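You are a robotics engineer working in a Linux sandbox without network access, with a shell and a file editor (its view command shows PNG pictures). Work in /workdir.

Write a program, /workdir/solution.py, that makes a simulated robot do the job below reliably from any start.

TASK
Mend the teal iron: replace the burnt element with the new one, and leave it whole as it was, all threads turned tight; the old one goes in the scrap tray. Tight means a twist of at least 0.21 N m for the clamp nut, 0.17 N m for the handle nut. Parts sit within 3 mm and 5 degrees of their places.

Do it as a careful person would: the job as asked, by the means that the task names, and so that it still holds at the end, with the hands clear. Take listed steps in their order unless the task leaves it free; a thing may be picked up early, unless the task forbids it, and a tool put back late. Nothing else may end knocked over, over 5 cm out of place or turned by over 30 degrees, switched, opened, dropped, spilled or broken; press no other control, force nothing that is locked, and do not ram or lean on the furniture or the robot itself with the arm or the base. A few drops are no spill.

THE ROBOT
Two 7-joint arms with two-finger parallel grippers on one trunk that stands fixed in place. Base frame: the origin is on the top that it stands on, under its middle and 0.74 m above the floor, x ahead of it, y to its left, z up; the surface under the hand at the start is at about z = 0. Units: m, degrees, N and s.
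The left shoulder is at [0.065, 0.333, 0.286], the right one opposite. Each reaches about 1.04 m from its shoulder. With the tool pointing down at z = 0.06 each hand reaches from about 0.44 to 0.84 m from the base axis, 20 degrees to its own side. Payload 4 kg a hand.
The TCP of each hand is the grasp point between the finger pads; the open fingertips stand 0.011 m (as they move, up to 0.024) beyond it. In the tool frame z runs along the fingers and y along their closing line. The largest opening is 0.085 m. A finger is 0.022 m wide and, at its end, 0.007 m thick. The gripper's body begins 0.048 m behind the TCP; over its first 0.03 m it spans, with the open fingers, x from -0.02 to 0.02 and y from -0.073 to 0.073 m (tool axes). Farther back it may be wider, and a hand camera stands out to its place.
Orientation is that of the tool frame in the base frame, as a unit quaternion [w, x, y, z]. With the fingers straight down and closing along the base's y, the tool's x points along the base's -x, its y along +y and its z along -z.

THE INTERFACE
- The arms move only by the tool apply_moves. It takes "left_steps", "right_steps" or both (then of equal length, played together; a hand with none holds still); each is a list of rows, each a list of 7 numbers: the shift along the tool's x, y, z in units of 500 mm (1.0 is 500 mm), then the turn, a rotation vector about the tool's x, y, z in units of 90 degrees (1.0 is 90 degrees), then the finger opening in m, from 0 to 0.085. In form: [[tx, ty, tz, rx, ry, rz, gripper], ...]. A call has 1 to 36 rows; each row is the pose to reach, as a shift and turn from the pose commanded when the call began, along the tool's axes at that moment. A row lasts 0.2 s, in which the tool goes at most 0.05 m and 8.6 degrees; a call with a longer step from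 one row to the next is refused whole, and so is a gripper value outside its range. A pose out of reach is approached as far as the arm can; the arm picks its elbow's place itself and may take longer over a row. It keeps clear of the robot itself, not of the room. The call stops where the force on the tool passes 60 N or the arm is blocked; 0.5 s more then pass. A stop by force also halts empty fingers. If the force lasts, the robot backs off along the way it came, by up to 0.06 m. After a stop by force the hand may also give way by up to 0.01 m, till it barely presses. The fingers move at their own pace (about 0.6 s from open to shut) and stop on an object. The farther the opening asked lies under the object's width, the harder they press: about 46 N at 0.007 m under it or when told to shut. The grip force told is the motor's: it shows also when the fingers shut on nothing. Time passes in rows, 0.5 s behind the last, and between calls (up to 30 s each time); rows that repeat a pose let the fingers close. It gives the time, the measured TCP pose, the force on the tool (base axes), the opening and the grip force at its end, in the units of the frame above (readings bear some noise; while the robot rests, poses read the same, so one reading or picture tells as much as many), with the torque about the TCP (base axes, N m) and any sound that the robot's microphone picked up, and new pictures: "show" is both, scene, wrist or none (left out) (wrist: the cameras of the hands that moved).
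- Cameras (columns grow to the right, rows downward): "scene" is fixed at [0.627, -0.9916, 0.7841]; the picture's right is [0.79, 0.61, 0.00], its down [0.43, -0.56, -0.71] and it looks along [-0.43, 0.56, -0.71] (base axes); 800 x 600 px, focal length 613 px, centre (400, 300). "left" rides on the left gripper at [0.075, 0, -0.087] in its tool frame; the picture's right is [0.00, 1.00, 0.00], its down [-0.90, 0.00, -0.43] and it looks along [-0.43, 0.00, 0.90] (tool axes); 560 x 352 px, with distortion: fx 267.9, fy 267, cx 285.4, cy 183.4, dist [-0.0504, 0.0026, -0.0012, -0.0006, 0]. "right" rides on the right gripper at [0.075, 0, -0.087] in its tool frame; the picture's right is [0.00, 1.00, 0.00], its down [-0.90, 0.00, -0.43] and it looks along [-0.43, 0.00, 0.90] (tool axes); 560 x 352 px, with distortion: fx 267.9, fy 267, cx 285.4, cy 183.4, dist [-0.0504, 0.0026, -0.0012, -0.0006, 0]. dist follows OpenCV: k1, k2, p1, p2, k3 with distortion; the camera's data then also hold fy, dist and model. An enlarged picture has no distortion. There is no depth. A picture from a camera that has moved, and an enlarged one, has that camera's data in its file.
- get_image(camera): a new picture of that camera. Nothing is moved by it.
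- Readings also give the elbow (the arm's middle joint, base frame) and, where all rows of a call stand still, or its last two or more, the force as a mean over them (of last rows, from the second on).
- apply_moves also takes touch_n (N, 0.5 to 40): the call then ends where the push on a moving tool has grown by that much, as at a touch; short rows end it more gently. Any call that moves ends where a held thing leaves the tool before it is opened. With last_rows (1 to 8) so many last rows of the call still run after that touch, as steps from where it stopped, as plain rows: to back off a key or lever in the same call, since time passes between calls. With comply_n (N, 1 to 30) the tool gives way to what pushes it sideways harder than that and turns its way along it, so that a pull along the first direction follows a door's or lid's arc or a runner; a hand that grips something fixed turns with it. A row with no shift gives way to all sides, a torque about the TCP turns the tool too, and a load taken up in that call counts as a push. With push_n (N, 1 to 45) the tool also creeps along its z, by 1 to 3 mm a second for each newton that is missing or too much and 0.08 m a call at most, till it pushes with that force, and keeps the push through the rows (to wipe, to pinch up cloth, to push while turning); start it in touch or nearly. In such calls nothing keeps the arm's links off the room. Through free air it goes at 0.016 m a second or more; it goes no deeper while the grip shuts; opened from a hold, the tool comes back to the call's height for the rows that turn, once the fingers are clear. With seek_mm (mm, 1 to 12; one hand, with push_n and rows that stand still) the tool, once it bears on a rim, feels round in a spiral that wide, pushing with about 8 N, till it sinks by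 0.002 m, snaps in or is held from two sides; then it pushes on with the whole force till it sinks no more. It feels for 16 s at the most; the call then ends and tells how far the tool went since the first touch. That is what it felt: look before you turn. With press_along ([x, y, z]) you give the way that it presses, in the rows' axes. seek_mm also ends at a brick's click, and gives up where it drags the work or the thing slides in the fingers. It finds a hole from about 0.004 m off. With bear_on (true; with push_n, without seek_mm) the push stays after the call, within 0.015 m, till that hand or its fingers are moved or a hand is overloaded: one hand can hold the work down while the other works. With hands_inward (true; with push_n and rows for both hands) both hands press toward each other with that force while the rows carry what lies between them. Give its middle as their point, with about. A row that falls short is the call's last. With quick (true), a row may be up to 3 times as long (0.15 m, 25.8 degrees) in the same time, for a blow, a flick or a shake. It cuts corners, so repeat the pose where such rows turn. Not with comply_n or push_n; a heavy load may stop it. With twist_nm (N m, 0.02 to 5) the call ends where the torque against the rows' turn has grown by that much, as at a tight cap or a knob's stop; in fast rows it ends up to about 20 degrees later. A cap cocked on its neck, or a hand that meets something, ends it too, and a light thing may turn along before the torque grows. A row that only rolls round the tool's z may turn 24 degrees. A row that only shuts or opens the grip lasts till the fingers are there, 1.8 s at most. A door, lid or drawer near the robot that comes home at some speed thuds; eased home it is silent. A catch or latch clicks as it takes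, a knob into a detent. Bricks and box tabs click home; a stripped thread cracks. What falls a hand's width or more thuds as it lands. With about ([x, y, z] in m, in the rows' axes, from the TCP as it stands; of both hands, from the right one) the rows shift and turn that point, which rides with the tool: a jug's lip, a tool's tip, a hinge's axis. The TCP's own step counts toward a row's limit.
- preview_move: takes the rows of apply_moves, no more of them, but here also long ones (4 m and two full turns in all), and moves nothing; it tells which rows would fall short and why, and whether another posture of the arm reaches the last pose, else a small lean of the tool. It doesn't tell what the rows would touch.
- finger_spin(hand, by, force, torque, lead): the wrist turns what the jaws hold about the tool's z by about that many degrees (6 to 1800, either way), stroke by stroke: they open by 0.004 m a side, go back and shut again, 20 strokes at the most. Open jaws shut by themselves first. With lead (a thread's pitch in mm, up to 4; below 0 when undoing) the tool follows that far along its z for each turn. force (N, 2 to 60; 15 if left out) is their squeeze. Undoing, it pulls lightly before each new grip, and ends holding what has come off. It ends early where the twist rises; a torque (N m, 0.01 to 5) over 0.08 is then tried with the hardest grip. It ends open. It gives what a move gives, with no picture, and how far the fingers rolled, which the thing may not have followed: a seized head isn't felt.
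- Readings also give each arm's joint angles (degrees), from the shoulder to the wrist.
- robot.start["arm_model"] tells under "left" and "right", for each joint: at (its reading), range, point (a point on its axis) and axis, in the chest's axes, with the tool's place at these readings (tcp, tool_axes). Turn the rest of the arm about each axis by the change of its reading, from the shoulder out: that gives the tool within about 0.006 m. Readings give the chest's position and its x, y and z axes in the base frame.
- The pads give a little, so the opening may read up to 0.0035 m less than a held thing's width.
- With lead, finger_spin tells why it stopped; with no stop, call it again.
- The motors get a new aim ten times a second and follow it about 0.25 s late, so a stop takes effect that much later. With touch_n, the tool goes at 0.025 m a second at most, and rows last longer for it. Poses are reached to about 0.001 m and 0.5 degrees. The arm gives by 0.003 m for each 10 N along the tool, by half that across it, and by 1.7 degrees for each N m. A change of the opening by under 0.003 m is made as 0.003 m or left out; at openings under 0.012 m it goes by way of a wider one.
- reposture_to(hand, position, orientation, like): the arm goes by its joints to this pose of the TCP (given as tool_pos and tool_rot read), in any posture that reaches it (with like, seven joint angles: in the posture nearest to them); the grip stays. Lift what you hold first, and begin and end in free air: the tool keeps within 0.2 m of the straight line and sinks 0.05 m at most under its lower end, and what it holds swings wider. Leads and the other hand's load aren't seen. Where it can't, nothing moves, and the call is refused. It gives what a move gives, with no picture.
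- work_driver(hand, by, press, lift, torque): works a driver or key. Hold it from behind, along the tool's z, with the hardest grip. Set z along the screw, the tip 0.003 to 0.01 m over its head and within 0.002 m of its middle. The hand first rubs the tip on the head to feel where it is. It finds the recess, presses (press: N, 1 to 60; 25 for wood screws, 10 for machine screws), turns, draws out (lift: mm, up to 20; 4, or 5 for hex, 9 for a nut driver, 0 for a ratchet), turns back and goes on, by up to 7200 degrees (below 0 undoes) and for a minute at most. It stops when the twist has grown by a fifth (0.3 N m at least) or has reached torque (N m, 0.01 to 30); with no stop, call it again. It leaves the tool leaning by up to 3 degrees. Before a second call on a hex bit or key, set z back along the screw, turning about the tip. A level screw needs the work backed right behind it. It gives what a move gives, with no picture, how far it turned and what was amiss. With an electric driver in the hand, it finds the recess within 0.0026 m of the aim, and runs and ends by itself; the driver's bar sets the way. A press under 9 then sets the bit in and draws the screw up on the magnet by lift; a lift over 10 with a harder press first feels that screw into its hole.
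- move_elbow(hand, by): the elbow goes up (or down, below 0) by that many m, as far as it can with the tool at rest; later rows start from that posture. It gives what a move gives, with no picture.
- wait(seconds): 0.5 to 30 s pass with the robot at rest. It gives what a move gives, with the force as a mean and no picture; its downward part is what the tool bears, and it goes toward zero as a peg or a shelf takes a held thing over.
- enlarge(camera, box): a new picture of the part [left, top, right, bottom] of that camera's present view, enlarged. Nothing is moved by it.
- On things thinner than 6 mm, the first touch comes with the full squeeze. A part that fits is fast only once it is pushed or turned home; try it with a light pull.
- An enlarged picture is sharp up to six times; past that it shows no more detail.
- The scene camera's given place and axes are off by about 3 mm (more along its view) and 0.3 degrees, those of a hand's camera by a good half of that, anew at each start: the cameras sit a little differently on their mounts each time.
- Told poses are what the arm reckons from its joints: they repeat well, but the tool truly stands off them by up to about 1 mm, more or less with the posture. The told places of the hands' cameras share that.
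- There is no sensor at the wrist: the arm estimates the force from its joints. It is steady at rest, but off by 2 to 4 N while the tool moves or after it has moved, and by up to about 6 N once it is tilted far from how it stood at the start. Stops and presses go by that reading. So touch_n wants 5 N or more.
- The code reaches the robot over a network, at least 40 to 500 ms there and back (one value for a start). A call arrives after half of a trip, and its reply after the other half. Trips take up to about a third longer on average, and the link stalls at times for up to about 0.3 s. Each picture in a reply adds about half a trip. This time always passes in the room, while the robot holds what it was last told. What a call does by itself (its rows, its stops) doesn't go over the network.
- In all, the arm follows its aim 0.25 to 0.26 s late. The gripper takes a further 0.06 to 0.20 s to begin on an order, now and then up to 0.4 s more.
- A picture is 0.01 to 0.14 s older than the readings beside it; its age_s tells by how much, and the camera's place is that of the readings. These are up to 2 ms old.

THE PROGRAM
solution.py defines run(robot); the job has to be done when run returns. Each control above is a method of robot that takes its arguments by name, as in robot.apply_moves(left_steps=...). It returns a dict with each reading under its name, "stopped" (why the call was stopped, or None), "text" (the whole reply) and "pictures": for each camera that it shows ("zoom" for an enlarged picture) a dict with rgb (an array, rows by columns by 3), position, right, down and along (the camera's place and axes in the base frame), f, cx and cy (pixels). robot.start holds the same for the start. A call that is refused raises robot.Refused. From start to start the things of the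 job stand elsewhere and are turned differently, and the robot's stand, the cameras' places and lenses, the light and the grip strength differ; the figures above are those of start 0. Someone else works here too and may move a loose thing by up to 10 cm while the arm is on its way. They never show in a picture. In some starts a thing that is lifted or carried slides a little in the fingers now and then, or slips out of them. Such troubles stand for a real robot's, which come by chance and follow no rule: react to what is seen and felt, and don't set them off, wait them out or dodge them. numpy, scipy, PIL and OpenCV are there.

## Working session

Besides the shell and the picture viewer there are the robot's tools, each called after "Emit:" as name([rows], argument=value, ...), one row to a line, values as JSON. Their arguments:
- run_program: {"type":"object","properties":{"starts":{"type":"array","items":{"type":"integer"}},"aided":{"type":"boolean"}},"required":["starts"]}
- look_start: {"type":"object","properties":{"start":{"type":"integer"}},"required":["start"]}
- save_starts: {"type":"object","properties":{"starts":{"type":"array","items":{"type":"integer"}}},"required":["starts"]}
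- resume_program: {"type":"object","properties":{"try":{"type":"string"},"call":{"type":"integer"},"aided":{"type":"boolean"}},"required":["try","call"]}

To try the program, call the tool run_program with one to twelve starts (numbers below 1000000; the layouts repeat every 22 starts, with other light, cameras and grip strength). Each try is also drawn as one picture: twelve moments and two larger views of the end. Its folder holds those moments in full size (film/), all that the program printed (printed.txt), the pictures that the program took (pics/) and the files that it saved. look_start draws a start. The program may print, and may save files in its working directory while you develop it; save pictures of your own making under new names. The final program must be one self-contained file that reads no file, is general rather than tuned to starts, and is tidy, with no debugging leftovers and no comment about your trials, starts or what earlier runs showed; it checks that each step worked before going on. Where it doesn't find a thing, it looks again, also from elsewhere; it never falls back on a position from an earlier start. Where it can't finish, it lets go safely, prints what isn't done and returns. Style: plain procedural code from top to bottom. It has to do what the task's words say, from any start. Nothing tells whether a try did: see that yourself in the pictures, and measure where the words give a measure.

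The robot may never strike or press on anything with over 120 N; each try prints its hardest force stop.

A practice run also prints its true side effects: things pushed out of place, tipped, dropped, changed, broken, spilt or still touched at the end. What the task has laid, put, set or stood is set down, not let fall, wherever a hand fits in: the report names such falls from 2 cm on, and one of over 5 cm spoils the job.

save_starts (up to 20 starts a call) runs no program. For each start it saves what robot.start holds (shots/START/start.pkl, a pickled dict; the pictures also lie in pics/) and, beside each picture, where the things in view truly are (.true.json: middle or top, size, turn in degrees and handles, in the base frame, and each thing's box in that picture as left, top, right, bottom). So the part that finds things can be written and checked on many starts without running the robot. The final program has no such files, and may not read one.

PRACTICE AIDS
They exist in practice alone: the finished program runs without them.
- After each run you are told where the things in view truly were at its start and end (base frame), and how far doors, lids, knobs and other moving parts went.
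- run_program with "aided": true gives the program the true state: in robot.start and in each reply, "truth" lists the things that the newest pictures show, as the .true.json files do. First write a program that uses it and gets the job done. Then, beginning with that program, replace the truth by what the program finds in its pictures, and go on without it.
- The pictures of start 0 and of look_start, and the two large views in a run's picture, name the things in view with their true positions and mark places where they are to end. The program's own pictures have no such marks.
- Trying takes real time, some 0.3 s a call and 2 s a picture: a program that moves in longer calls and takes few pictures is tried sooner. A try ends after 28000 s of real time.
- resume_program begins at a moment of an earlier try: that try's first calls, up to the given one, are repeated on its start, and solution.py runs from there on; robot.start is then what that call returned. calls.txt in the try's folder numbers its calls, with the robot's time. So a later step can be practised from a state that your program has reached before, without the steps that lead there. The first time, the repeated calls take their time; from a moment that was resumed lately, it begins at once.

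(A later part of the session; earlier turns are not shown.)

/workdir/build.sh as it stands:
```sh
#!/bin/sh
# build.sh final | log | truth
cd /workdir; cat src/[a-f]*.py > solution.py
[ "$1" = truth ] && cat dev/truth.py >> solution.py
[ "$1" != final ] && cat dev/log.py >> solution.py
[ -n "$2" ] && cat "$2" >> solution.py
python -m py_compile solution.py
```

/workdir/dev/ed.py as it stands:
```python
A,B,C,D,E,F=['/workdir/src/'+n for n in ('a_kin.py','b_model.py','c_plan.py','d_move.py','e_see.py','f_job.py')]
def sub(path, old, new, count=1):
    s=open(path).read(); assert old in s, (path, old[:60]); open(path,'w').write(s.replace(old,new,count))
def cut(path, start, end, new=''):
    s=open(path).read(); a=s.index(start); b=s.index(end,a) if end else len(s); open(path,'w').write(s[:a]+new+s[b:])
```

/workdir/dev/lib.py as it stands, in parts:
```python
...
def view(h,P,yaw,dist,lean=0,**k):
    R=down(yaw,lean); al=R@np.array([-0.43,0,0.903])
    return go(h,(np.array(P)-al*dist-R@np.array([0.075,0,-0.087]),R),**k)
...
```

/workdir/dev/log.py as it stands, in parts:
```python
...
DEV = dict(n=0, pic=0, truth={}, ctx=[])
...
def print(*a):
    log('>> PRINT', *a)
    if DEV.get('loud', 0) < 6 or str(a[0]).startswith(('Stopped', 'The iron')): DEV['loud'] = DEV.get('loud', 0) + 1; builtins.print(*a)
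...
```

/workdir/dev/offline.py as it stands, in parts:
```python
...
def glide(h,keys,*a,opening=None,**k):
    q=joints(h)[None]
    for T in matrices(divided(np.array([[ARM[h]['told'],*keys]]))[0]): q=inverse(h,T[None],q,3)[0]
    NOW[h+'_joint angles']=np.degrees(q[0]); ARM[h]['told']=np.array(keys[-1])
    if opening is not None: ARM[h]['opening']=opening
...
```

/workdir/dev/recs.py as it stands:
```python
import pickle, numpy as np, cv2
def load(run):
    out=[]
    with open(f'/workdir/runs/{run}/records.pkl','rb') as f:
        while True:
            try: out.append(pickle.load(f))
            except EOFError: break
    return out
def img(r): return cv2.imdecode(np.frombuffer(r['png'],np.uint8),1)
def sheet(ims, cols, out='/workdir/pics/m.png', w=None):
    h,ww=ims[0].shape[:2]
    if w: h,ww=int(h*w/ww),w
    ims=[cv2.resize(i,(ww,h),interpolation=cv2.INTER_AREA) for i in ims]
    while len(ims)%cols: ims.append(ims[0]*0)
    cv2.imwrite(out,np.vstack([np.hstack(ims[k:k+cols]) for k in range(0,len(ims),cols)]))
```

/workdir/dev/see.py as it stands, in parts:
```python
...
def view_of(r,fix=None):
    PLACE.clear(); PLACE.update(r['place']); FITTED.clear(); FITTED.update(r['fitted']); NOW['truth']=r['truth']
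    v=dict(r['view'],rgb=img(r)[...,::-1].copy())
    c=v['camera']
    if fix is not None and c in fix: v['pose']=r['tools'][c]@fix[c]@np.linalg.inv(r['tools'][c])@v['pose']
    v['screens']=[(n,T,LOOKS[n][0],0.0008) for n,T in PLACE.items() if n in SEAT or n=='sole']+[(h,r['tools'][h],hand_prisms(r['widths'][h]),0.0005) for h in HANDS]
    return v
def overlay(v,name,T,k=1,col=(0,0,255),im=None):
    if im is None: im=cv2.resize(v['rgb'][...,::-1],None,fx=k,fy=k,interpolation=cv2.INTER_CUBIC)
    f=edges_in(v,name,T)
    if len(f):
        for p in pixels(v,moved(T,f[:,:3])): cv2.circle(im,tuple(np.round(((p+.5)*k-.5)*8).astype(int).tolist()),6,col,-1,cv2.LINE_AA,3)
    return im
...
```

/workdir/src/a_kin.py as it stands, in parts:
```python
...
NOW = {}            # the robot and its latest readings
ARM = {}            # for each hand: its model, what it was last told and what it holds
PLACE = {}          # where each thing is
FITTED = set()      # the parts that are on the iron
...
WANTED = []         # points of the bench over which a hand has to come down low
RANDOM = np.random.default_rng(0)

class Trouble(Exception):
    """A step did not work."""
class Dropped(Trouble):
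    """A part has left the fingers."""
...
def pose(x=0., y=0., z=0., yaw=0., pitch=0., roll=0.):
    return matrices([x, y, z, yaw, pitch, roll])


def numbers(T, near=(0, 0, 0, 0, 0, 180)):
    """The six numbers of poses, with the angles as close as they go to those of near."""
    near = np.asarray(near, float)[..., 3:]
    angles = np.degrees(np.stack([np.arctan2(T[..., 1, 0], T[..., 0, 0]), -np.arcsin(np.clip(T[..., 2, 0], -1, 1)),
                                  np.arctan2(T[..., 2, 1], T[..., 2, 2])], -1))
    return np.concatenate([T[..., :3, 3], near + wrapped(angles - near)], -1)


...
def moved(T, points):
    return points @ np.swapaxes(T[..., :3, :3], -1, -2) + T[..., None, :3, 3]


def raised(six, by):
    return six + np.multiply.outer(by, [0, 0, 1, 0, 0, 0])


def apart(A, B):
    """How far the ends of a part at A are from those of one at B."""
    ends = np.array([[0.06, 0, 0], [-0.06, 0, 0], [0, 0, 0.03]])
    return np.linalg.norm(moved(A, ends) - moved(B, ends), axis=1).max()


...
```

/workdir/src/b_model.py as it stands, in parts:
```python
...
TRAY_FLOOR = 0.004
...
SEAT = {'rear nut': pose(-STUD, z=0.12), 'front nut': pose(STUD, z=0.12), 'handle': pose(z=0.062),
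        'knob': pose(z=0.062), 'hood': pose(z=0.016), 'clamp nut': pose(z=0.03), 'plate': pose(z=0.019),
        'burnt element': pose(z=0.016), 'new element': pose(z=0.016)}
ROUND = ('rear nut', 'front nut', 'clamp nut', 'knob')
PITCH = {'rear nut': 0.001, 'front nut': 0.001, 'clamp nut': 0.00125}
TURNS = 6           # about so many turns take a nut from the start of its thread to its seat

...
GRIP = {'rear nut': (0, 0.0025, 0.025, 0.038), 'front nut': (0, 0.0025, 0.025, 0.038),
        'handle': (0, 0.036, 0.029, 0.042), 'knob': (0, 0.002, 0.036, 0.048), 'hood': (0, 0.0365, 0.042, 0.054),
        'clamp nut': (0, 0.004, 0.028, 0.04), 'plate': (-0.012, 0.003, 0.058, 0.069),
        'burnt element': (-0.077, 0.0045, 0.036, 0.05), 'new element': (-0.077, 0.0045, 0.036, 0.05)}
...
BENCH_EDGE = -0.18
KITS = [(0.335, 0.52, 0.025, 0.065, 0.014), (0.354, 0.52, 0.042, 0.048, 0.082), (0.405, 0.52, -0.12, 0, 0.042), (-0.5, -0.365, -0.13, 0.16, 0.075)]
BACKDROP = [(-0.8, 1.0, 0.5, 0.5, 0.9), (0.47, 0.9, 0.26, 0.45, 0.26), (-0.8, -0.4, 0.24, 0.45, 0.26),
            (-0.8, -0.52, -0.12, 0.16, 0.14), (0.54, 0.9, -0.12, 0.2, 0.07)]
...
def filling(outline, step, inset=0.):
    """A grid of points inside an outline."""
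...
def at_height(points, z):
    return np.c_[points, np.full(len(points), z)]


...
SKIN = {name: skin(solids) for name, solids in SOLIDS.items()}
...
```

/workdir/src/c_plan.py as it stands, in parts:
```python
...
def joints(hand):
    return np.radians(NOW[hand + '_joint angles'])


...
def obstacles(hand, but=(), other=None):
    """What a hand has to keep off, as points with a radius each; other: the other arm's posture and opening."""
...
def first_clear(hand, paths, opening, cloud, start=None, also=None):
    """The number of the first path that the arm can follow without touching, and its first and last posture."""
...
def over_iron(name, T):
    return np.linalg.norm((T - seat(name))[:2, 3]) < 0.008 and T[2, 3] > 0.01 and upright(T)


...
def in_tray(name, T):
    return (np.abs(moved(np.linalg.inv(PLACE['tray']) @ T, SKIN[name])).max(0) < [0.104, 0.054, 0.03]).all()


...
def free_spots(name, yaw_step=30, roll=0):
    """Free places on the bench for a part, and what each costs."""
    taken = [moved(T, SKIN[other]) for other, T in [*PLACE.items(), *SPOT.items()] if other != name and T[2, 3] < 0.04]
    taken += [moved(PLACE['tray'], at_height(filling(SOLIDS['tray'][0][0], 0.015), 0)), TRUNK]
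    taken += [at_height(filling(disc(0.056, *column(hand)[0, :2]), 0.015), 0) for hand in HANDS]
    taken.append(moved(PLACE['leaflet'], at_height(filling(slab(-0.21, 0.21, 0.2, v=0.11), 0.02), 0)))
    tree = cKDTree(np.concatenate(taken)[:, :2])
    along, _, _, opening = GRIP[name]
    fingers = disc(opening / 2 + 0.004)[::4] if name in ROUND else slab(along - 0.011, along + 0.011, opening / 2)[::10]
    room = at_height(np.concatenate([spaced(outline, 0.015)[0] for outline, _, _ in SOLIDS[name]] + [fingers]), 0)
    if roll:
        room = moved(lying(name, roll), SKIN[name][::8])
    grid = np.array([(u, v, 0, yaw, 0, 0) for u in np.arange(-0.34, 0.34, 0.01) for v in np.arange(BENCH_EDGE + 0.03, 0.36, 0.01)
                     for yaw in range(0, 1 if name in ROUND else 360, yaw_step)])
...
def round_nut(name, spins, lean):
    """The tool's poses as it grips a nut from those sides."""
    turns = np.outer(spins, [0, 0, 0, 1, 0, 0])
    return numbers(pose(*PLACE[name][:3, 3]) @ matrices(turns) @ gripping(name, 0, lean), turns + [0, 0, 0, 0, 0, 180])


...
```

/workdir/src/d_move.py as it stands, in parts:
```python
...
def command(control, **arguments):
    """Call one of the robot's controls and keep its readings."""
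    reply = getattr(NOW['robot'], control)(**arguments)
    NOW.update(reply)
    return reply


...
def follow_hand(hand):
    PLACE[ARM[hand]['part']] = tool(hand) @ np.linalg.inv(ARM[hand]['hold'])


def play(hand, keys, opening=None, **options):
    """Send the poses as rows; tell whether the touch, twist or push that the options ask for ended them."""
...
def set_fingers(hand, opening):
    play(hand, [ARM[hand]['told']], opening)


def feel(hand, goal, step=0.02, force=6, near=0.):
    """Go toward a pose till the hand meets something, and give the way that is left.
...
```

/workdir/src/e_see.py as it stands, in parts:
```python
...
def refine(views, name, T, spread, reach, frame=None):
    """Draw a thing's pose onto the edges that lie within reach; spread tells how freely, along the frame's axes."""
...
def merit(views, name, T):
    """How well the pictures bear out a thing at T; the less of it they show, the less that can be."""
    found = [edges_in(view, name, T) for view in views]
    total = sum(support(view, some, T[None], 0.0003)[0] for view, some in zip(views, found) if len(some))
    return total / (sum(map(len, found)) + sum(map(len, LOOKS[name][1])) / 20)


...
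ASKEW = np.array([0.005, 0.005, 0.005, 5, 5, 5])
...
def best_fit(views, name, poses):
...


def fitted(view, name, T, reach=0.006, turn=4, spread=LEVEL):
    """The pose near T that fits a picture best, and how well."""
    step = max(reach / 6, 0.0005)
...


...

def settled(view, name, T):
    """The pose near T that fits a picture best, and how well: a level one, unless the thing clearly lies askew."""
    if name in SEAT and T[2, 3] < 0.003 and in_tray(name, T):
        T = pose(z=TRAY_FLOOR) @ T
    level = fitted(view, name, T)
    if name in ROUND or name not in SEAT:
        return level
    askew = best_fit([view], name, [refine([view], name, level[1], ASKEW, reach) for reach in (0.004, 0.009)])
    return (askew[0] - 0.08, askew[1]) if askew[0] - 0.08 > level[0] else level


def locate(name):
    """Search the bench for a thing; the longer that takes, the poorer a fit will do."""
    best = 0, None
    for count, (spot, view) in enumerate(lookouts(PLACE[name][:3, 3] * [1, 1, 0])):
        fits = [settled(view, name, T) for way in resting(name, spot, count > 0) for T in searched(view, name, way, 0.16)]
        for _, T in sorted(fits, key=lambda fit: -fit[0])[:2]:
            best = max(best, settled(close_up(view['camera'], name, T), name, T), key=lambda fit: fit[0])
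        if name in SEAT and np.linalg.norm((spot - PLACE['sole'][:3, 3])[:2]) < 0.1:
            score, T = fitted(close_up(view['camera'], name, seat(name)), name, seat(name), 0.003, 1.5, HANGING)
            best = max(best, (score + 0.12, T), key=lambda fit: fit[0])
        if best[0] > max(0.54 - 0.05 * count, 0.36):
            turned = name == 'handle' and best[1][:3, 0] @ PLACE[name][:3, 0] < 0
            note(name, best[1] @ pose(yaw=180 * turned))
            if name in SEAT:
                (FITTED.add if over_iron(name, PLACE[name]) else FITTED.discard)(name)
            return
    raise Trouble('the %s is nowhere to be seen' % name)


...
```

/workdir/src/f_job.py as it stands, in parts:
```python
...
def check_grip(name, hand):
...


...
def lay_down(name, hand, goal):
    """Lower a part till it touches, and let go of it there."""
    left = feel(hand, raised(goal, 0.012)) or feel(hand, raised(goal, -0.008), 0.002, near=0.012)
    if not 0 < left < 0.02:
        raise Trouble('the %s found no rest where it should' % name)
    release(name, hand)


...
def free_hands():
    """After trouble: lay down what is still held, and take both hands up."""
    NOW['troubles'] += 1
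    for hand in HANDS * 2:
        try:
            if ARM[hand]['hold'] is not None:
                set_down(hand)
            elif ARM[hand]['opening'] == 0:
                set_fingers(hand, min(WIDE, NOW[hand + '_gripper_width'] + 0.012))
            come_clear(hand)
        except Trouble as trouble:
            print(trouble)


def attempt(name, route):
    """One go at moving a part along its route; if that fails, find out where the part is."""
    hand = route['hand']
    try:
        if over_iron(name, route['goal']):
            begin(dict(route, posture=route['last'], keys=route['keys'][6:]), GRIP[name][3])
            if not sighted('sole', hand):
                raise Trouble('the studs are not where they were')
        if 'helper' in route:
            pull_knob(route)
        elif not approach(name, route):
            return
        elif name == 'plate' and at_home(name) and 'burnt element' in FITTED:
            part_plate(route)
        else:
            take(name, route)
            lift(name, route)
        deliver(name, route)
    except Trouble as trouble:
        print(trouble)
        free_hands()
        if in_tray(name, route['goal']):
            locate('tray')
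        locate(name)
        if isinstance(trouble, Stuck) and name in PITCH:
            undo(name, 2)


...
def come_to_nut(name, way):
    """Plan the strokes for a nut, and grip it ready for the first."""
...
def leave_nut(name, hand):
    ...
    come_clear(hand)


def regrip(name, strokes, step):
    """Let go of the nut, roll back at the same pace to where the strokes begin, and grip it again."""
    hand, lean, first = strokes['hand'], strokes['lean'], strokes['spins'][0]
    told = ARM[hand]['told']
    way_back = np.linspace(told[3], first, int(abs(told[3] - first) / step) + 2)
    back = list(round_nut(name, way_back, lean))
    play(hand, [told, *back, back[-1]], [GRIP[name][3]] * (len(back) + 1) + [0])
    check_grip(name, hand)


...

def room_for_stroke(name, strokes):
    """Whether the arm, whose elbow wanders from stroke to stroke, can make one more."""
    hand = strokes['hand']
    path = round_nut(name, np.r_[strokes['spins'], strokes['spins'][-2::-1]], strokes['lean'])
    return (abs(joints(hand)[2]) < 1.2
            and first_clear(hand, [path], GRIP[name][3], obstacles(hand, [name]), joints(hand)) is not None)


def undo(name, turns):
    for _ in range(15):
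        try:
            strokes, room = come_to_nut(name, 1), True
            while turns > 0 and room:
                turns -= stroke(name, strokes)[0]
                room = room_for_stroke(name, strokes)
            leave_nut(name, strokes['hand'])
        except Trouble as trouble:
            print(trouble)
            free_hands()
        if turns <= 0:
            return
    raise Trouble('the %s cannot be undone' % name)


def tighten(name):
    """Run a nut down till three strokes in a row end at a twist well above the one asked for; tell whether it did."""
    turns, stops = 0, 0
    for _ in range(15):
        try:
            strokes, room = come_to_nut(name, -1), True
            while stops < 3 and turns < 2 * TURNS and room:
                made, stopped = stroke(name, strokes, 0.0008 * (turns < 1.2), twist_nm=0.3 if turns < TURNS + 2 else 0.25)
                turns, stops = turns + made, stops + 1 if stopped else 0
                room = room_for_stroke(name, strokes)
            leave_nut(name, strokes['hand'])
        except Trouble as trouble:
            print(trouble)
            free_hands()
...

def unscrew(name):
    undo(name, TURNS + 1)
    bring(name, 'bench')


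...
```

```bash
cd /workdir/dev; cat > /tmp/t.py <<'EOF'
exec(open('/workdir/dev/see.py').read())
R=load('037_start44'); ims=[]
rs=[r for r in R if r['name']=='hood' and r['n']>630]
for r in rs[:4]:
    v=view_of(r); lv=fitted(v,'hood',PLACE['hood']); t=[t for t in r['truth'] if t['name']=='iron hood'][0]
    for reach in (0.004,0.009):
        T=refine([v],'hood',lv[1],ASKEW,reach); T2=refine([v],'hood',T,ASKEW,reach)
        print(r['kind'],'level %.2f'%lv[0],*['askew %.2f %s err %s'%(merit([v],'hood',U),numbers(U,(0,)*6)[3:],1000*(moved(U,np.array([[.004,0,.023]]))[0]-t['centre'])) for U in (T,T2)])
    ims.append(overlay(v,'hood',T2,1,(0,255,0),overlay(v,'hood',lv[1])))
sheet(ims,2)
# how much does an askew fit gain on things that lie level?
g=[]
for run in ('037_start3','037_start24','037_start18','036_start45'):
  for r in load(run):
    if r['kind']=='sighted' and r['name'] in ('hood','handle','plate','new element') and r['name'] not in r['fitted']:
        v=view_of(r); n=r['name']; lv=fitted(v,n,PLACE[n]); T=refine([v],n,lv[1],ASKEW,0.004); T=refine([v],n,T,ASKEW,0.004)
        g.append((n,round(lv[0],2),round(merit([v],n,T)-lv[0],2),round(1000*apart(T,lv[1]),1)))
print(*[' '.join(map(str,x))+';' for x in sorted(g)])
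EOF
python /tmp/t.py
```

```text
sighted level 0.50 askew 0.79 [57.07  2.17 -4.55] err [-1.28  3.92 -2.58] askew 0.79 [57.07  2.19 -4.59] err [-1.27  3.92 -2.59]
sighted level 0.50 askew 0.71 [57.15  4.95 -2.94] err [-2.6   2.63  0.02] askew 0.71 [57.13  4.72 -3.  ] err [-2.66  2.54  0.37]
locate level 0.72 askew 0.77 [57.42  2.42  0.42] err [-2.97  3.5  -2.64] askew 0.78 [57.44  3.73  0.89] err [-3.6   2.8  -0.65]
locate level 0.72 askew 0.77 [57.45  2.28  0.46] err [-2.95  3.58 -2.78] askew 0.78 [57.44  3.76  0.9 ] err [-3.62  2.78 -0.61]
locate level 0.62 askew 0.67 [57.12  1.41 -1.24] err [-2.    5.54 -6.84] askew 0.67 [57.14  1.64 -0.99] err [-2.19  5.36 -6.26]
locate level 0.62 askew 0.67 [57.05  1.76 -0.83] err [-2.27  5.21 -5.9 ] askew 0.69 [57.4   4.02  1.69] err [-3.99  2.99  0.86]
locate level 0.62 askew 0.67 [57.09  1.37 -1.15] err [-2.02  5.57 -6.61] askew 0.67 [57.11  1.55 -0.91] err [-2.17  5.45 -6.14]
locate level 0.62 askew 0.67 [57.04  2.15 -0.47] err [-2.47  4.95 -4.92] askew 0.68 [57.42  4.32  2.22] err [-4.34  2.77  2.06]
handle 0.75 0.02 3.8; handle 0.79 0.01 2.6; handle 0.8 0.01 2.3; handle 0.81 0.0 1.2; handle 0.82 0.0 1.0; handle 0.82 0.01 1.3; hood 0.71 0.01 1.1; hood 0.74 0.02 2.1; hood 0.78 0.01 1.7; hood 0.78 0.01 1.8; hood 0.8 0.0 1.1; hood 0.81 0.0 1.2; new element 0.56 0.09 1.9; new element 0.71 0.01 1.3; new element 0.73 0.01 0.9; new element 0.75 -0.0 0.7; new element 0.76 -0.01 1.9; plate 0.71 0.0 0.7; plate 0.71 0.01 1.1; plate 0.71 0.02 1.6; plate 0.72 -0.0 0.3; plate 0.72 0.0 1.0; plate 0.73 -0.0 0.6; plate 0.74 -0.0 1.5; plate 0.74 -0.0 2.3;
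```

View /workdir/pics/m.png

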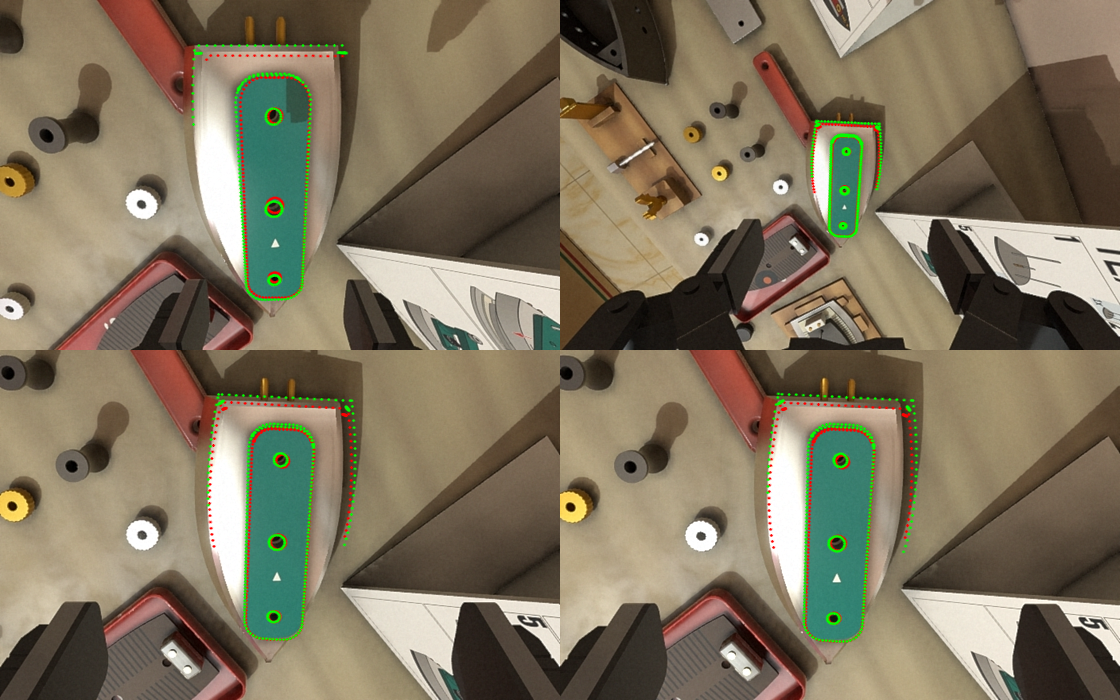

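```bash
cd /workdir/dev; cat > /tmp/e1.py <<'EOF'
exec(open('/workdir/dev/ed.py').read())
sub(B,"KITS = [(0.335, 0.52, 0.025, 0.065, 0.014), (0.354, 0.52, 0.042, 0.048, 0.082), (0.405, 0.52, -0.12, 0, 0.042), (-0.5, -0.365, -0.13, 0.16, 0.075)]",
"""KITS = [(0.335, 0.52, 0.025, 0.065, 0.014), (0.354, 0.52, 0.042, 0.048, 0.082), (0.405, 0.52, -0.12, 0, 0.042),
        (-0.5, -0.365, -0.13, 0.1, 0.075), (-0.5, -0.348, 0.1, 0.185, 0.025), (-0.5, -0.43, 0.185, 0.28, 0.025)]""")
cut(E,"def settled","def locate",'''def tipped(view, name, T):
    """Poses that a picture shows much as it does T, but with the thing tipped one way or another."""
    top = moved(T, SKIN[name].max(0)[None] * [0, 0, 1])[0]
    ray = view['pose'][:3, 3] - top
    for pitch, roll in itertools.product((0, 8, -8), (0, 12, -12, 25, -25)):
        U = pose(*top) @ pose(0, 0, 0, *numbers(T)[3:]) @ pose(pitch=pitch, roll=roll) @ pose(z=-SKIN[name][:, 2].max())
        sunk = moved(T, SKIN[name])[:, 2].min() - moved(U, SKIN[name])[:, 2].min()
        yield pose(*ray * sunk / ray[2]) @ U


def settled(view, name, T):
    """The pose near T that fits a picture best, and how well: a level one, unless the thing clearly lies askew."""
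    if name in SEAT and T[2, 3] < 0.003 and in_tray(name, T):
        T = pose(z=TRAY_FLOOR) @ T
    level = fitted(view, name, T)
    if name in ROUND or name not in SEAT or name in FITTED and over_iron(name, T):
        return level
    score, T = best_fit([view], name, [refine([view], name, U, ASKEW, 0.004) for U in tipped(view, name, level[1])])
    return (score - 0.06, T) if score - 0.06 > level[0] and apart(T, level[1]) > 0.005 else level


''')
EOF
python /tmp/e1.py; cat > /tmp/t.py <<'EOF'
exec(open('/workdir/dev/see.py').read())
R=load('037_start44'); ims=[]
rs=[r for r in R if r['name']=='hood' and r['n']>630]
for r in rs[:6]:
    v=view_of(r); t0=time.time(); s,U=settled(v,'hood',PLACE['hood']); t=[t for t in r['truth'] if t['name']=='iron hood'][0]
    print(r['kind'],'%.1fs %.2f %s err %s'%(time.time()-t0,s,numbers(U,(0,)*6)[3:],1000*(moved(U,np.array([[.004,0,.023]]))[0]-t['centre'])))
g=[]
for run in ('037_start3','037_start24','037_start18','037_start46','036_start45','036_start47'):
  for r in load(run):
    if r['kind'] in('sighted','locate') and r['name'] in ('hood','handle','plate','new element','burnt element') and r['name'] not in r['fitted']:
        v=view_of(r); n=r['name']; lv=fitted(v,n,PLACE[n]); 
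        if lv[0]<0.4: continue
        s,T=best_fit([v],n,[refine([v],n,U,ASKEW,0.004) for U in tipped(v,n,lv[1])])
        g.append((round(s-lv[0],2),n,round(lv[0],2),round(1000*apart(T,lv[1]),1)))
print(len(g),*[' '.join(map(str,x))+';' for x in sorted(g)[::-1][:20]])
EOF
python /tmp/t.py
```

```text
sighted 2.3s 0.73 [57.07  2.17 -4.55] err [-1.28  3.92 -2.58]
locate 2.3s 0.75 [ 57.59   3.25 -10.4 ] err [ 0.15  1.31 -1.86]
locate 2.4s 0.66 [ 57.42   3.04 -11.98] err [ 0.75  2.21 -3.43]
locate 2.4s 0.66 [ 57.41   3.33 -11.93] err [ 0.64  2.11 -2.91]
sighted 2.0s 0.74 [57.11  2.11 -4.79] err [-1.29  3.92 -2.9 ]
locate 1.5s 0.74 [ 57.46   3.11 -10.55] err [ 0.69  1.53 -1.83]
46 0.09 new element 0.56 1.9; 0.04 handle 0.75 4.8; 0.03 handle 0.8 4.2; 0.03 handle 0.75 4.3; 0.02 plate 0.71 1.5; 0.02 hood 0.74 2.0; 0.02 hood 0.73 1.8; 0.02 handle 0.82 4.8; 0.02 handle 0.82 3.9; 0.02 handle 0.8 4.6; 0.02 handle 0.79 4.4; 0.02 handle 0.79 4.1; 0.02 burnt element 0.59 0.4; 0.01 plate 0.71 1.7; 0.01 plate 0.71 1.1; 0.01 new element 0.76 3.0; 0.01 new element 0.75 1.0; 0.01 new element 0.73 0.9; 0.01 new element 0.71 1.5; 0.01 new element 0.71 1.3;
```

```bash
cd /workdir/dev; cat > /tmp/e1.py <<'EOF'
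exec(open('/workdir/dev/ed.py').read())
sub(E," or name in FITTED and over_iron(name, T):",":")
sub(A,"RANDOM =","AVOID = []          # points of the bench where something unknown lies\nRANDOM =")
sub(C,"TRUNK]\n    taken += [at_height(filling(disc","TRUNK, *AVOID]\n    taken += [at_height(filling(disc")
sub(F,"""    left = feel(hand, raised(goal, 0.012)) or feel(hand, raised(goal, -0.008), 0.002, near=0.012)
    if not 0 < left < 0.02:
        raise Trouble('the %s found no rest where it should' % name)
""","""    if feel(hand, raised(goal, 0.012)) or not feel(hand, raised(goal, -0.008), 0.002, near=0.012):
        follow_hand(hand)
        AVOID.append(moved(PLACE[name], SKIN[name]))
        raise Trouble('the %s found no rest where it should' % name)
""")
cut(F,"def regrip","def room_for",'''def regrip(name, strokes):
    """Let go of the nut, roll back to where the strokes begin, and grip it again."""
    hand, first = strokes['hand'], strokes['spins'][0]
    told = ARM[hand]['told']
    back = list(round_nut(name, np.linspace(told[3], first, int(abs(told[3] - first) / ROLL) + 2), strokes['lean']))
    play(hand, [told, *back, back[-1]], [GRIP[name][3]] * (len(back) + 1) + [0])
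    check_grip(name, hand)


def stroke(name, strokes, press=0., **options):
    """Turn the gripped nut, following its thread; give the turns made and whether the twist ended them."""
    hand, (first, last) = strokes['hand'], strokes['spins'][[0, -1]]
    spins = np.linspace(first, last, int(abs(last - first) / ROLL) + 2)
    height = PLACE[name][2, 3] - SEAT[name][2, 3]
    rise = np.clip(height + PITCH[name] * (spins - first) / 360, 0, (TURNS + 0.3) * PITCH[name]) - height
    keys = round_nut(name, spins, strokes['lean']) + np.outer(rise - press * (spins != first), [0, 0, 1, 0, 0, 0])
    stopped = play(hand, keys[1:], **options)
    at = int(np.argmin(np.abs(spins - ARM[hand]['told'][3])))
    PLACE[name] = pose(z=rise[at]) @ PLACE[name]
    regrip(name, strokes)
    return abs(spins[at] - first) / 360, stopped


''')
cut(F,"def undo","def unscrew",'''def undo(name, turns):
    while turns > 0:
        try:
            strokes, room = come_to_nut(name, 1), True
            while turns > 0 and room:
                turns -= stroke(name, strokes)[0]
                room = room_for_stroke(name, strokes)
            leave_nut(name, strokes['hand'])
        except Trouble as trouble:
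            recover(trouble)


def tighten(name):
    """Run a nut down till three strokes in a row end at a twist well above the one asked for; tell whether it did."""
    turns, stops = 0, 0
    while stops < 3 and turns < 2 * TURNS:
        try:
            strokes, room = come_to_nut(name, -1), True
            while stops < 3 and turns < 2 * TURNS and room:
                made, stopped = stroke(name, strokes, 0.0008 * (turns < 1.2), twist_nm=0.3 if turns < TURNS + 2 else 0.25)
                turns, stops = turns + made, stops + 1 if stopped else 0
                room = room_for_stroke(name, strokes)
            leave_nut(name, strokes['hand'])
        except Trouble as trouble:
            recover(trouble)
    return stops >= 3 and turns > TURNS - 1.5


''')
sub(F,"    NOW['troubles'] += 1\n","")
sub(F,"def attempt(name, route):",'''def recover(trouble):
    """Get ready for another go, unless this step has gone wrong too often."""
    NOW['troubles'] += 1
    if NOW['troubles'] > 12:
        raise trouble
    print('Trying again, as %s.' % trouble)
    free_hands()


def attempt(name, route):''')
sub(F,"""        print(trouble)
        free_hands()
        if in_tray""","""        recover(trouble)
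        if in_tray""")
sub(B,"TURNS = 6 ","ROLL = 8            # degrees a row as a nut is turned; a faster roll swings the elbow about\nTURNS = 6 ")
EOF
python /tmp/e1.py; grep -n "recover\|print" ../src/f_job.py; cd ..; grep -h "twist_nm" runs/036_start45/log.txt | tail -8 | cut -c1-200;  grep -h "twist_nm" runs/037_start3/log.txt | grep -B2 "row" | tail -12 | cut -c1-200; grep -A14 "slipped" runs/037_start24/log.txt | cut -c1-200
```

```text
186:            print(trouble)
189:def recover(trouble):
194:    print('Trying again, as %s.' % trouble)
217:        recover(trouble)
355:            recover(trouble)
370:            recover(trouble)
433:        print('The iron is mended.')
435:        print('Stopped, as %s. Not done: %s.' % (trouble, '; '.join(left)))
612 [1581] r apply10 {'twist_nm': 0.3} p[0.5288, -0.3162, 0.1481] a[-4.8, 0.1, 180.0] F[0.0, 0.3, 1.2] T-0.01 w0.025 q[8, 31, 9, 96, -6, 54, -1]  
614 [1588] r apply10 {'twist_nm': 0.3} p[0.5285, -0.3161, 0.1482] a[-4.8, -0.0, 179.8] F[-1.6, -0.9, -0.4] T0.09 w0.0243 q[8, 31, 9, 96, -6, 53, -1]  
616 [1595] r apply10 {'twist_nm': 0.3} p[0.5288, -0.3162, 0.1479] a[-5.0, 0.0, 180.0] F[-0.9, -0.1, -0.7] T0.0 w0.025 q[8, 31, 9, 96, -6, 53, -1]  
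618 [1602] r apply10 {'twist_nm': 0.3} p[0.5287, -0.3161, 0.1467] a[-4.9, -0.2, 179.9] F[-0.4, 0.2, 0.1] T-0.07 w0.025 q[8, 31, 9, 96, -6, 53, -1]  
620 [1609] r apply10 {'twist_nm': 0.3} p[0.5287, -0.3161, 0.1466] a[-4.8, -0.1, 179.9] F[-0.3, 0.6, -1.5] T-0.08 w0.0243 q[8, 31, 9, 96, -5, 53, -2]  
622 [1615] r apply10 {'twist_nm': 0.3} p[0.5286, -0.3163, 0.1467] a[52.5, -0.1, 180.1] F[0.3, 0.7, 1.9] T0.08 w0.025 q[-3, 32, -6, 96, 4, 53, 48] row 8 (right hand): the torque grew by the amount aske
624 [1620] r apply10 {'twist_nm': 0.3} p[0.5285, -0.3163, 0.1472] a[127.7, -0.1, 180.1] F[-0.2, 0.7, -0.1] T-0.34 w0.024 q[-15, 34, -26, 95, 17, 55, 111] row 2 (right hand): the torque grew by the amo
626 [1622] r apply10 {'twist_nm': 0.3} p[0.5288, -0.3158, 0.1468] a[123.8, -0.2, 180.1] F[-0.5, 0.2, -0.3] T-0.34 w0.024 q[-14, 34, -23, 95, 15, 55, 109] row 3 (right hand): the torque grew by the amo
--
567 [1511] r apply10 {'twist_nm': 0.3} p[0.4473, -0.2354, 0.1466] a[-5.0, -0.2, 180.4] F[3.8, 0.3, 0.2] T0.19 w0.0244 q[28, 24, 20, 110, -11, 47, -8]  
569 [1518] r apply10 {'twist_nm': 0.3} p[0.4471, -0.2353, 0.1464] a[-5.0, -0.1, 179.8] F[1.7, -1.1, -0.5] T0.15 w0.0248 q[21, 24, 10, 110, -5, 47, -14]  
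571 [1524] r apply10 {'twist_nm': 0.3} p[0.4462, -0.2358, 0.1462] a[39.7, 0.1, 180.0] F[0.8, 0.8, -0.1] T-0.17 w0.024 q[2, 25, -15, 109, 8, 47, 18] row 8 (right hand): the torque grew by the amount as
573 [1529] r apply10 {'twist_nm': 0.3} p[0.4472, -0.2354, 0.1466] a[124.8, 0.1, 179.9] F[0.3, -0.3, -0.3] T-0.36 w0.0244 q[-13, 29, -37, 108, 22, 50, 89] row 3 (right hand): the torque grew by the amo
575 [1533] r apply10 {'twist_nm': 0.3} p[0.4468, -0.2348, 0.1466] a[121.0, 0.1, 180.1] F[-0.1, 0.7, 0.1] T-0.17 w0.024 q[-12, 29, -36, 108, 22, 50, 86] row 2 (right hand): the torque grew by the amoun
--
632 [1682] r apply10 {'twist_nm': 0.3} p[0.5276, -0.3164, 0.1472] a[-5.2, -0.1, 180.1] F[3.2, -1.0, -1.3] T0.09 w0.0244 q[6, 31, 7, 96, -5, 53, -2]  
634 [1688] r apply10 {'twist_nm': 0.3} p[0.5275, -0.3164, 0.146] a[-4.9, -0.2, 180.1] F[4.1, 2.0, -1.6] T0.0 w0.0244 q[7, 31, 8, 97, -5, 52, -2]  
636 [1695] r apply10 {'twist_nm': 0.3} p[0.5273, -0.3158, 0.1461] a[62.0, 0.2, 180.0] F[-0.8, 0.7, -1.3] T-0.09 w0.0248 q[-5, 32, -10, 96, 7, 53, 54] row 7 (right hand): the torque grew by the amount 
638 [1699] r apply10 {'twist_nm': 0.3} p[0.5268, -0.3158, 0.1463] a[124.7, -0.1, 179.8] F[1.9, -1.8, -1.2] T-0.03 w0.0244 q[-21, 36, -35, 95, 23, 56, 102] row 3 (right hand): the torque grew by the am
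640 [1703] r apply10 {'twist_nm': 0.3} p[0.5271, -0.3152, 0.1468] a[124.3, -0.1, 179.9] F[2.6, 0.5, -2.1] T-0.35 w0.0244 q[-19, 35, -33, 95, 22, 56, 103] row 3 (right hand): the torque grew by the amo
>> PRINT the rear nut has slipped out of the fingers
## [544] free_hands
186 [545] l apply1  p[0.2046, -0.3924, 0.187] a[59.3, 14.1, 179.8] F[0.5, 0.2, 0.3] T-0.04 w0.0119 q[75, 61, 2, 30, -12, 80, -132]  
187 [547] l repos0 {'like': [70.0, 51.0, -0.0, 35.0, -3.0, 91.0, -130.0]} p[0.2622, -0.2933, 0.2656] a[60.1, 4.7, 180.1] F[1.6, 0.6, 1.0] T0.09 w0.0119 q[70, 51, 1, 36, -4, 91, -130]  
188 [548] l apply1  p[0.262, -0.2935, 0.2655] a[60.1, 4.7, 180.1] F[1.1, 0.3, 1.3] T0.13 w0.0851 q[70, 51, 1, 35, -4, 91, -130]  
193 [561] l repos0 {'like': [69.0, 48.0, -0.0, 42.0, -20.0, 74.0, 54.0]} p[0.2171, -0.3701, 0.2894] a[-119.8, -25.2, 179.9] F[1.0, 1.2, 0.7] T0.06 w0.0851 q[68, 48, -2, 42, -18, 74, 53]  
194 [562] l apply1  p[0.2171, -0.3701, 0.2894] a[-119.8, -25.2, 179.9] F[1.0, 1.0, 0.6] T0.06 w0.0851 q[68, 48, -2, 42, -18, 74, 53]  
@@ locate rear nut #44 5s None scores [0.0, 0.64, 0.0, 0.0, 0.28, 0.0, 0.66, 0.43, 0.18, 0.46, 0.35, 0.78] [ 0.2013 -0.3955  0.1262 89.5787  0.      0.    ] moved 32.7 err [0.3 0.5 0.2] yaw 0.0 tilt 0
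## [562] plan_route rear nut bench
   -> 0.2s {'keys': [[0.203, -0.392, 0.155, -120.421, -14.0, 180.0], [0.183, -0.168, 0.029, -120.421, -14.0, 180.0]], 'cost': -1.15}
## [562] attempt rear nut
## [562] approach rear nut
199 [568] l repos0 {'like': [74.0, 61.0, -0.0, 24.0, -10.0, 85.0, 46.0]} p[0.2031, -0.392, 0.2152] a[-120.6, -14.0, 179.9] F[0.8, 0.6, -0.6] T0.0 w0.0851 q[74, 61, -1, 24, -9, 85, 46]  
200 [570] l apply1  p[0.2032, -0.3918, 0.2147] a[-120.6, -14.0, 180.1] F[0.8, 0.6, -0.7] T0.0 w0.0376 q[74, 61, -1, 24, -9, 85, 46]  
@@ sighted rear nut #45 0s True scores [0.72] [ 0.2013 -0.396   0.1262 89.5787  0.      0.    ] moved 0.5 err [0.3 0.  0.2] yaw 0.0 tilt 0
```

```bash
cd /workdir; cat > dev/tumble.py <<'EOF'

# ---- experiment: let the handle fall over as it is parked, and go on without stopping
_lay_down = lay_down
def lay_down(name, hand, goal):
    if name == 'handle' and not DEV.get('tumbled'):
        DEV['tumbled'] = True
        for side in np.random.default_rng().permutation([1, -1]):
            keys = [raised(goal, 0.03), raised(goal, 0.025) + [0, 0, 0, 0, 0, 28 * side]]
            if first_clear(hand, [[ARM[hand]['told'], *keys]], 0.06, obstacles(hand, [name]), joints(hand)):
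                break
        else: keys = [raised(goal, 0.03), raised(goal, 0.03) + [0, 0, 0, 0, 0, 20 * side]]
        glide(hand, keys); follow_hand(hand); ARM[hand]['hold'] = None; set_fingers(hand, 0.075); command('wait', seconds=1)
        raise Dropped('TEST: let fall')
    return _lay_down(name, hand, goal)
EOF
./build.sh log dev/tumble.py
```

```text
(no output)
```

Emit:
run_program(starts=[28,46,18,44,5], aided=true)

```text
start 28: the program ran to its end; ended at 2705 s after 703 calls; force stops 0; side effects: none; picture: runs/038_start28/film.png
truly, at the start (base frame, m): new element middle [0.213, -0.284, 0.012], turned -112.0 degrees; iron hood middle [0.15, -0.538, 0.039], turned 90.0 degrees; iron handle middle [0.15, -0.542, 0.091], turned 90.0 degrees; heat knob middle [0.15, -0.542, 0.069], turned 90.0 degrees; handle nut middle [0.15, -0.599, 0.127], turned 90.0 degrees; handle nut middle [0.15, -0.485, 0.127], turned 90.0 degrees; scrap tray top [0.079, -0.77, 0.004], turned 102.0 degrees; blue reel middle [0.25, -0.12, 0.021], turned -90.0 degrees; red reel middle [0.25, -0.045, 0.021], turned -90.0 degrees; yellow bobbin middle [0.26, 0.025, 0.006], turned -90.0 degrees; yellow reel middle [0.175, -0.12, 0.021], turned -90.0 degrees; green reel middle [0.175, -0.045, 0.021], turned -90.0 degrees; scrap tray middle [0.079, -0.77, 0.011], turned 102.0 degrees; soleplate middle [0.15, -0.531, 0.07], turned 90.0 degrees; leaflet middle [-0.187, -0.542, 0.133], turned 88.0 degrees; reel pin middle [0.105, -0.085, 0.044], turned -90.0 degrees
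truly, at the end (base frame, m): iron hood middle [0.15, -0.539, 0.039], turned 89.0 degrees; iron handle middle [0.166, -0.274, 0.029], turned 94.0 degrees; heat knob middle [0.15, -0.542, 0.069], turned 75.0 degrees; handle nut middle [0.29, -0.402, 0.007], turned 95.0 degrees; handle nut middle [-0.051, -0.692, 0.007], turned 89.0 degrees; burnt element middle [0.079, -0.77, 0.016], turned 12.0 degrees; scrap tray top [0.079, -0.77, 0.004], turned 102.0 degrees; blue reel middle [0.25, -0.12, 0.021], turned -90.0 degrees; reel pin middle [0.105, -0.185, 0.044], turned -90.0 degrees; yellow reel middle [0.175, -0.12, 0.021], turned -90.0 degrees; reel pin middle [0.105, -0.135, 0.044], turned -90.0 degrees; red reel middle [0.25, -0.045, 0.021], turned -90.0 degrees; reel pin middle [0.105, -0.085, 0.044], turned -90.0 degrees; green reel middle [0.175, -0.045, 0.021], turned -90.0 degrees; soleplate middle [0.15, -0.53, 0.07], turned 89.0 degrees; reel pin middle [0.105, -0.035, 0.044], turned -90.0 degrees
Trying again, as TEST: let fall.
Trying again, as the fingers did not close on the handle.
Trying again, as the right hand met something on its way down.
Stopped, as the handle has no way to the iron. Not done: fit the handle; fit the front nut; fit the rear nut.

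start 46: the program ran to its end; ended at 2455 s after 870 calls; force stops 0; side effects: none; picture: runs/038_start46/film.png
truly, at the start (base frame, m): new element middle [0.178, -0.091, 0.012], turned 160.0 degrees; iron hood middle [0.2, -0.338, 0.039], turned 90.0 degrees; iron handle middle [0.2, -0.342, 0.091], turned 90.0 degrees; heat knob middle [0.2, -0.342, 0.069], turned 90.0 degrees; handle nut middle [0.2, -0.399, 0.127], turned 90.0 degrees; handle nut middle [0.2, -0.285, 0.127], turned 90.0 degrees; scrap tray middle [0.223, -0.569, 0.011], turned 119.0 degrees; cockerel latch middle [0.29, -0.74, 0.037], turned 90.0 degrees; soleplate middle [0.2, -0.33, 0.07], turned 90.0 degrees; blue reel middle [0.3, 0.08, 0.021], turned -90.0 degrees; red reel middle [0.3, 0.155, 0.021], turned -90.0 degrees; yellow reel middle [0.225, 0.08, 0.021], turned -90.0 degrees
truly, at the end (base frame, m): iron hood middle [0.199, -0.337, 0.039], turned 89.0 degrees; iron handle middle [0.2, -0.34, 0.091], turned 89.0 degrees; heat knob middle [0.199, -0.339, 0.069], turned 89.0 degrees; handle nut middle [0.199, -0.396, 0.127], turned 70.0 degrees; handle nut middle [0.2, -0.282, 0.127], turned 69.0 degrees; burnt element middle [0.222, -0.57, 0.016], turned 29.0 degrees; scrap tray top [0.223, -0.569, 0.004], turned 119.0 degrees
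Trying again, as TEST: let fall.
Trying again, as the fingers did not close on the handle.
The iron is mended.

start 18: the program ran to its end; ended at 2597 s after 752 calls; force stops 0; side effects: none; picture: runs/038_start18/film.png
truly, at the start (base frame, m): new element middle [0.185, 0.045, 0.012], turned -177.0 degrees; iron hood middle [0.2, -0.238, 0.039], turned 90.0 degrees; iron handle middle [0.2, -0.242, 0.091], turned 90.0 degrees; heat knob middle [0.2, -0.242, 0.069], turned 90.0 degrees; handle nut middle [0.2, -0.299, 0.127], turned 90.0 degrees; handle nut middle [0.2, -0.185, 0.127], turned 90.0 degrees; scrap tray top [0.225, -0.49, 0.004], turned 104.0 degrees; cockerel latch middle [0.29, -0.64, 0.037], turned 90.0 degrees; scrap tray middle [0.225, -0.49, 0.011], turned 104.0 degrees; hinge pin middle [0.291, -0.72, 0.012], turned 90.0 degrees; brass nut middle [0.19, -0.63, 0.007], turned -90.0 degrees
truly, at the end (base frame, m): iron hood middle [0.199, -0.235, 0.039], turned 89.0 degrees; iron handle middle [0.2, -0.24, 0.091], turned 89.0 degrees; heat knob middle [0.2, -0.24, 0.069], turned 91.0 degrees; handle nut middle [0.199, -0.297, 0.127], turned 63.0 degrees; handle nut middle [0.201, -0.183, 0.127], turned 81.0 degrees; burnt element middle [0.226, -0.491, 0.016], turned -166.0 degrees; scrap tray top [0.225, -0.49, 0.004], turned 104.0 degrees
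Trying again, as TEST: let fall.
Trying again, as the fingers did not close on the knob.
The iron is mended.

start 44: the program ran to its end; ended at 2799 s after 966 calls; force stops 0; side effects: none; picture: runs/038_start44/film.png
truly, at the start (base frame, m): new element middle [0.24, -0.272, 0.012], turned 48.0 degrees; iron hood middle [0.15, -0.538, 0.039], turned 90.0 degrees; iron handle middle [0.15, -0.542, 0.091], turned 90.0 degrees; heat knob middle [0.15, -0.542, 0.069], turned 90.0 degrees; handle nut middle [0.15, -0.599, 0.127], turned 90.0 degrees; handle nut middle [0.15, -0.485, 0.127], turned 90.0 degrees; scrap tray top [0.177, -0.749, 0.004], turned 99.0 degrees; grip pillar middle [0.07, -0.93, 0.023], turned -90.0 degrees; scrap tray middle [0.177, -0.749, 0.011], turned 99.0 degrees; brass nut middle [0.14, -0.93, 0.007], turned -90.0 degrees; cockerel latch middle [0.24, -0.94, 0.037], turned 90.0 degrees; wooden grip middle [-0.015, -0.965, 0.012], turned 90.0 degrees; grip pillar middle [0.07, -1.0, 0.023], turned -90.0 degrees; brass nut middle [0.14, -1.0, 0.007], turned -90.0 degrees; soleplate middle [0.15, -0.53, 0.07], turned 90.0 degrees; leaflet middle [-0.17, -0.553, 0.133], turned 99.0 degrees
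truly, at the end (base frame, m): new element middle [0.149, -0.54, 0.027], turned 89.0 degrees; iron hood middle [0.15, -0.536, 0.039], turned 89.0 degrees; iron handle middle [0.148, -0.541, 0.091], turned 89.0 degrees; heat knob middle [0.149, -0.541, 0.069], turned 89.0 degrees; handle nut middle [0.149, -0.598, 0.127], turned 73.0 degrees; handle nut middle [0.15, -0.484, 0.127], turned 62.0 degrees; burnt element middle [0.174, -0.749, 0.016], turned 9.0 degrees; scrap tray top [0.177, -0.749, 0.004], turned 99.0 degrees
Trying again, as TEST: let fall.
Trying again, as the right hand met something on its way down.
Trying again, as the hood has slipped out of the fingers.
Trying again, as the new element has slipped out of the fingers.
The iron is mended.

start 5: the program ran to its end; ended at 2058 s after 627 calls; force stops 0; side effects: none; picture: runs/038_start5/film.png
truly, at the start (base frame, m): new element middle [0.403, -0.09, 0.012], turned -117.0 degrees; iron hood middle [0.486, -0.275, 0.039], turned 135.0 degrees; iron handle middle [0.489, -0.278, 0.091], turned 135.0 degrees; heat knob middle [0.489, -0.278, 0.069], turned 135.0 degrees; handle nut middle [0.529, -0.318, 0.127], turned 135.0 degrees; handle nut middle [0.449, -0.238, 0.127], turned 135.0 degrees; scrap tray top [0.691, -0.436, 0.004], turned 155.0 degrees; leaflet middle [0.352, -0.528, 0.133], turned 133.0 degrees; soleplate middle [0.481, -0.27, 0.07], turned 135.0 degrees; blue reel middle [0.261, 0.091, 0.021], turned -45.0 degrees; reel pin middle [0.205, -0.057, 0.044], turned -45.0 degrees; yellow reel middle [0.208, 0.038, 0.021], turned -45.0 degrees; scrap tray middle [0.691, -0.436, 0.011], turned 155.0 degrees
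truly, at the end (base frame, m): new element middle [0.485, -0.275, 0.028], turned 134.0 degrees; iron hood middle [0.484, -0.273, 0.039], turned 134.0 degrees; iron handle middle [0.486, -0.278, 0.091], turned 134.0 degrees; heat knob middle [0.487, -0.277, 0.069], turned 133.0 degrees; handle nut middle [0.527, -0.318, 0.127], turned 112.0 degrees; handle nut middle [0.448, -0.236, 0.127], turned 114.0 degrees; burnt element middle [0.691, -0.436, 0.016], turned -115.0 degrees; scrap tray top [0.691, -0.436, 0.004], turned 155.0 degrees
Trying again, as TEST: let fall.
The iron is mended.
```

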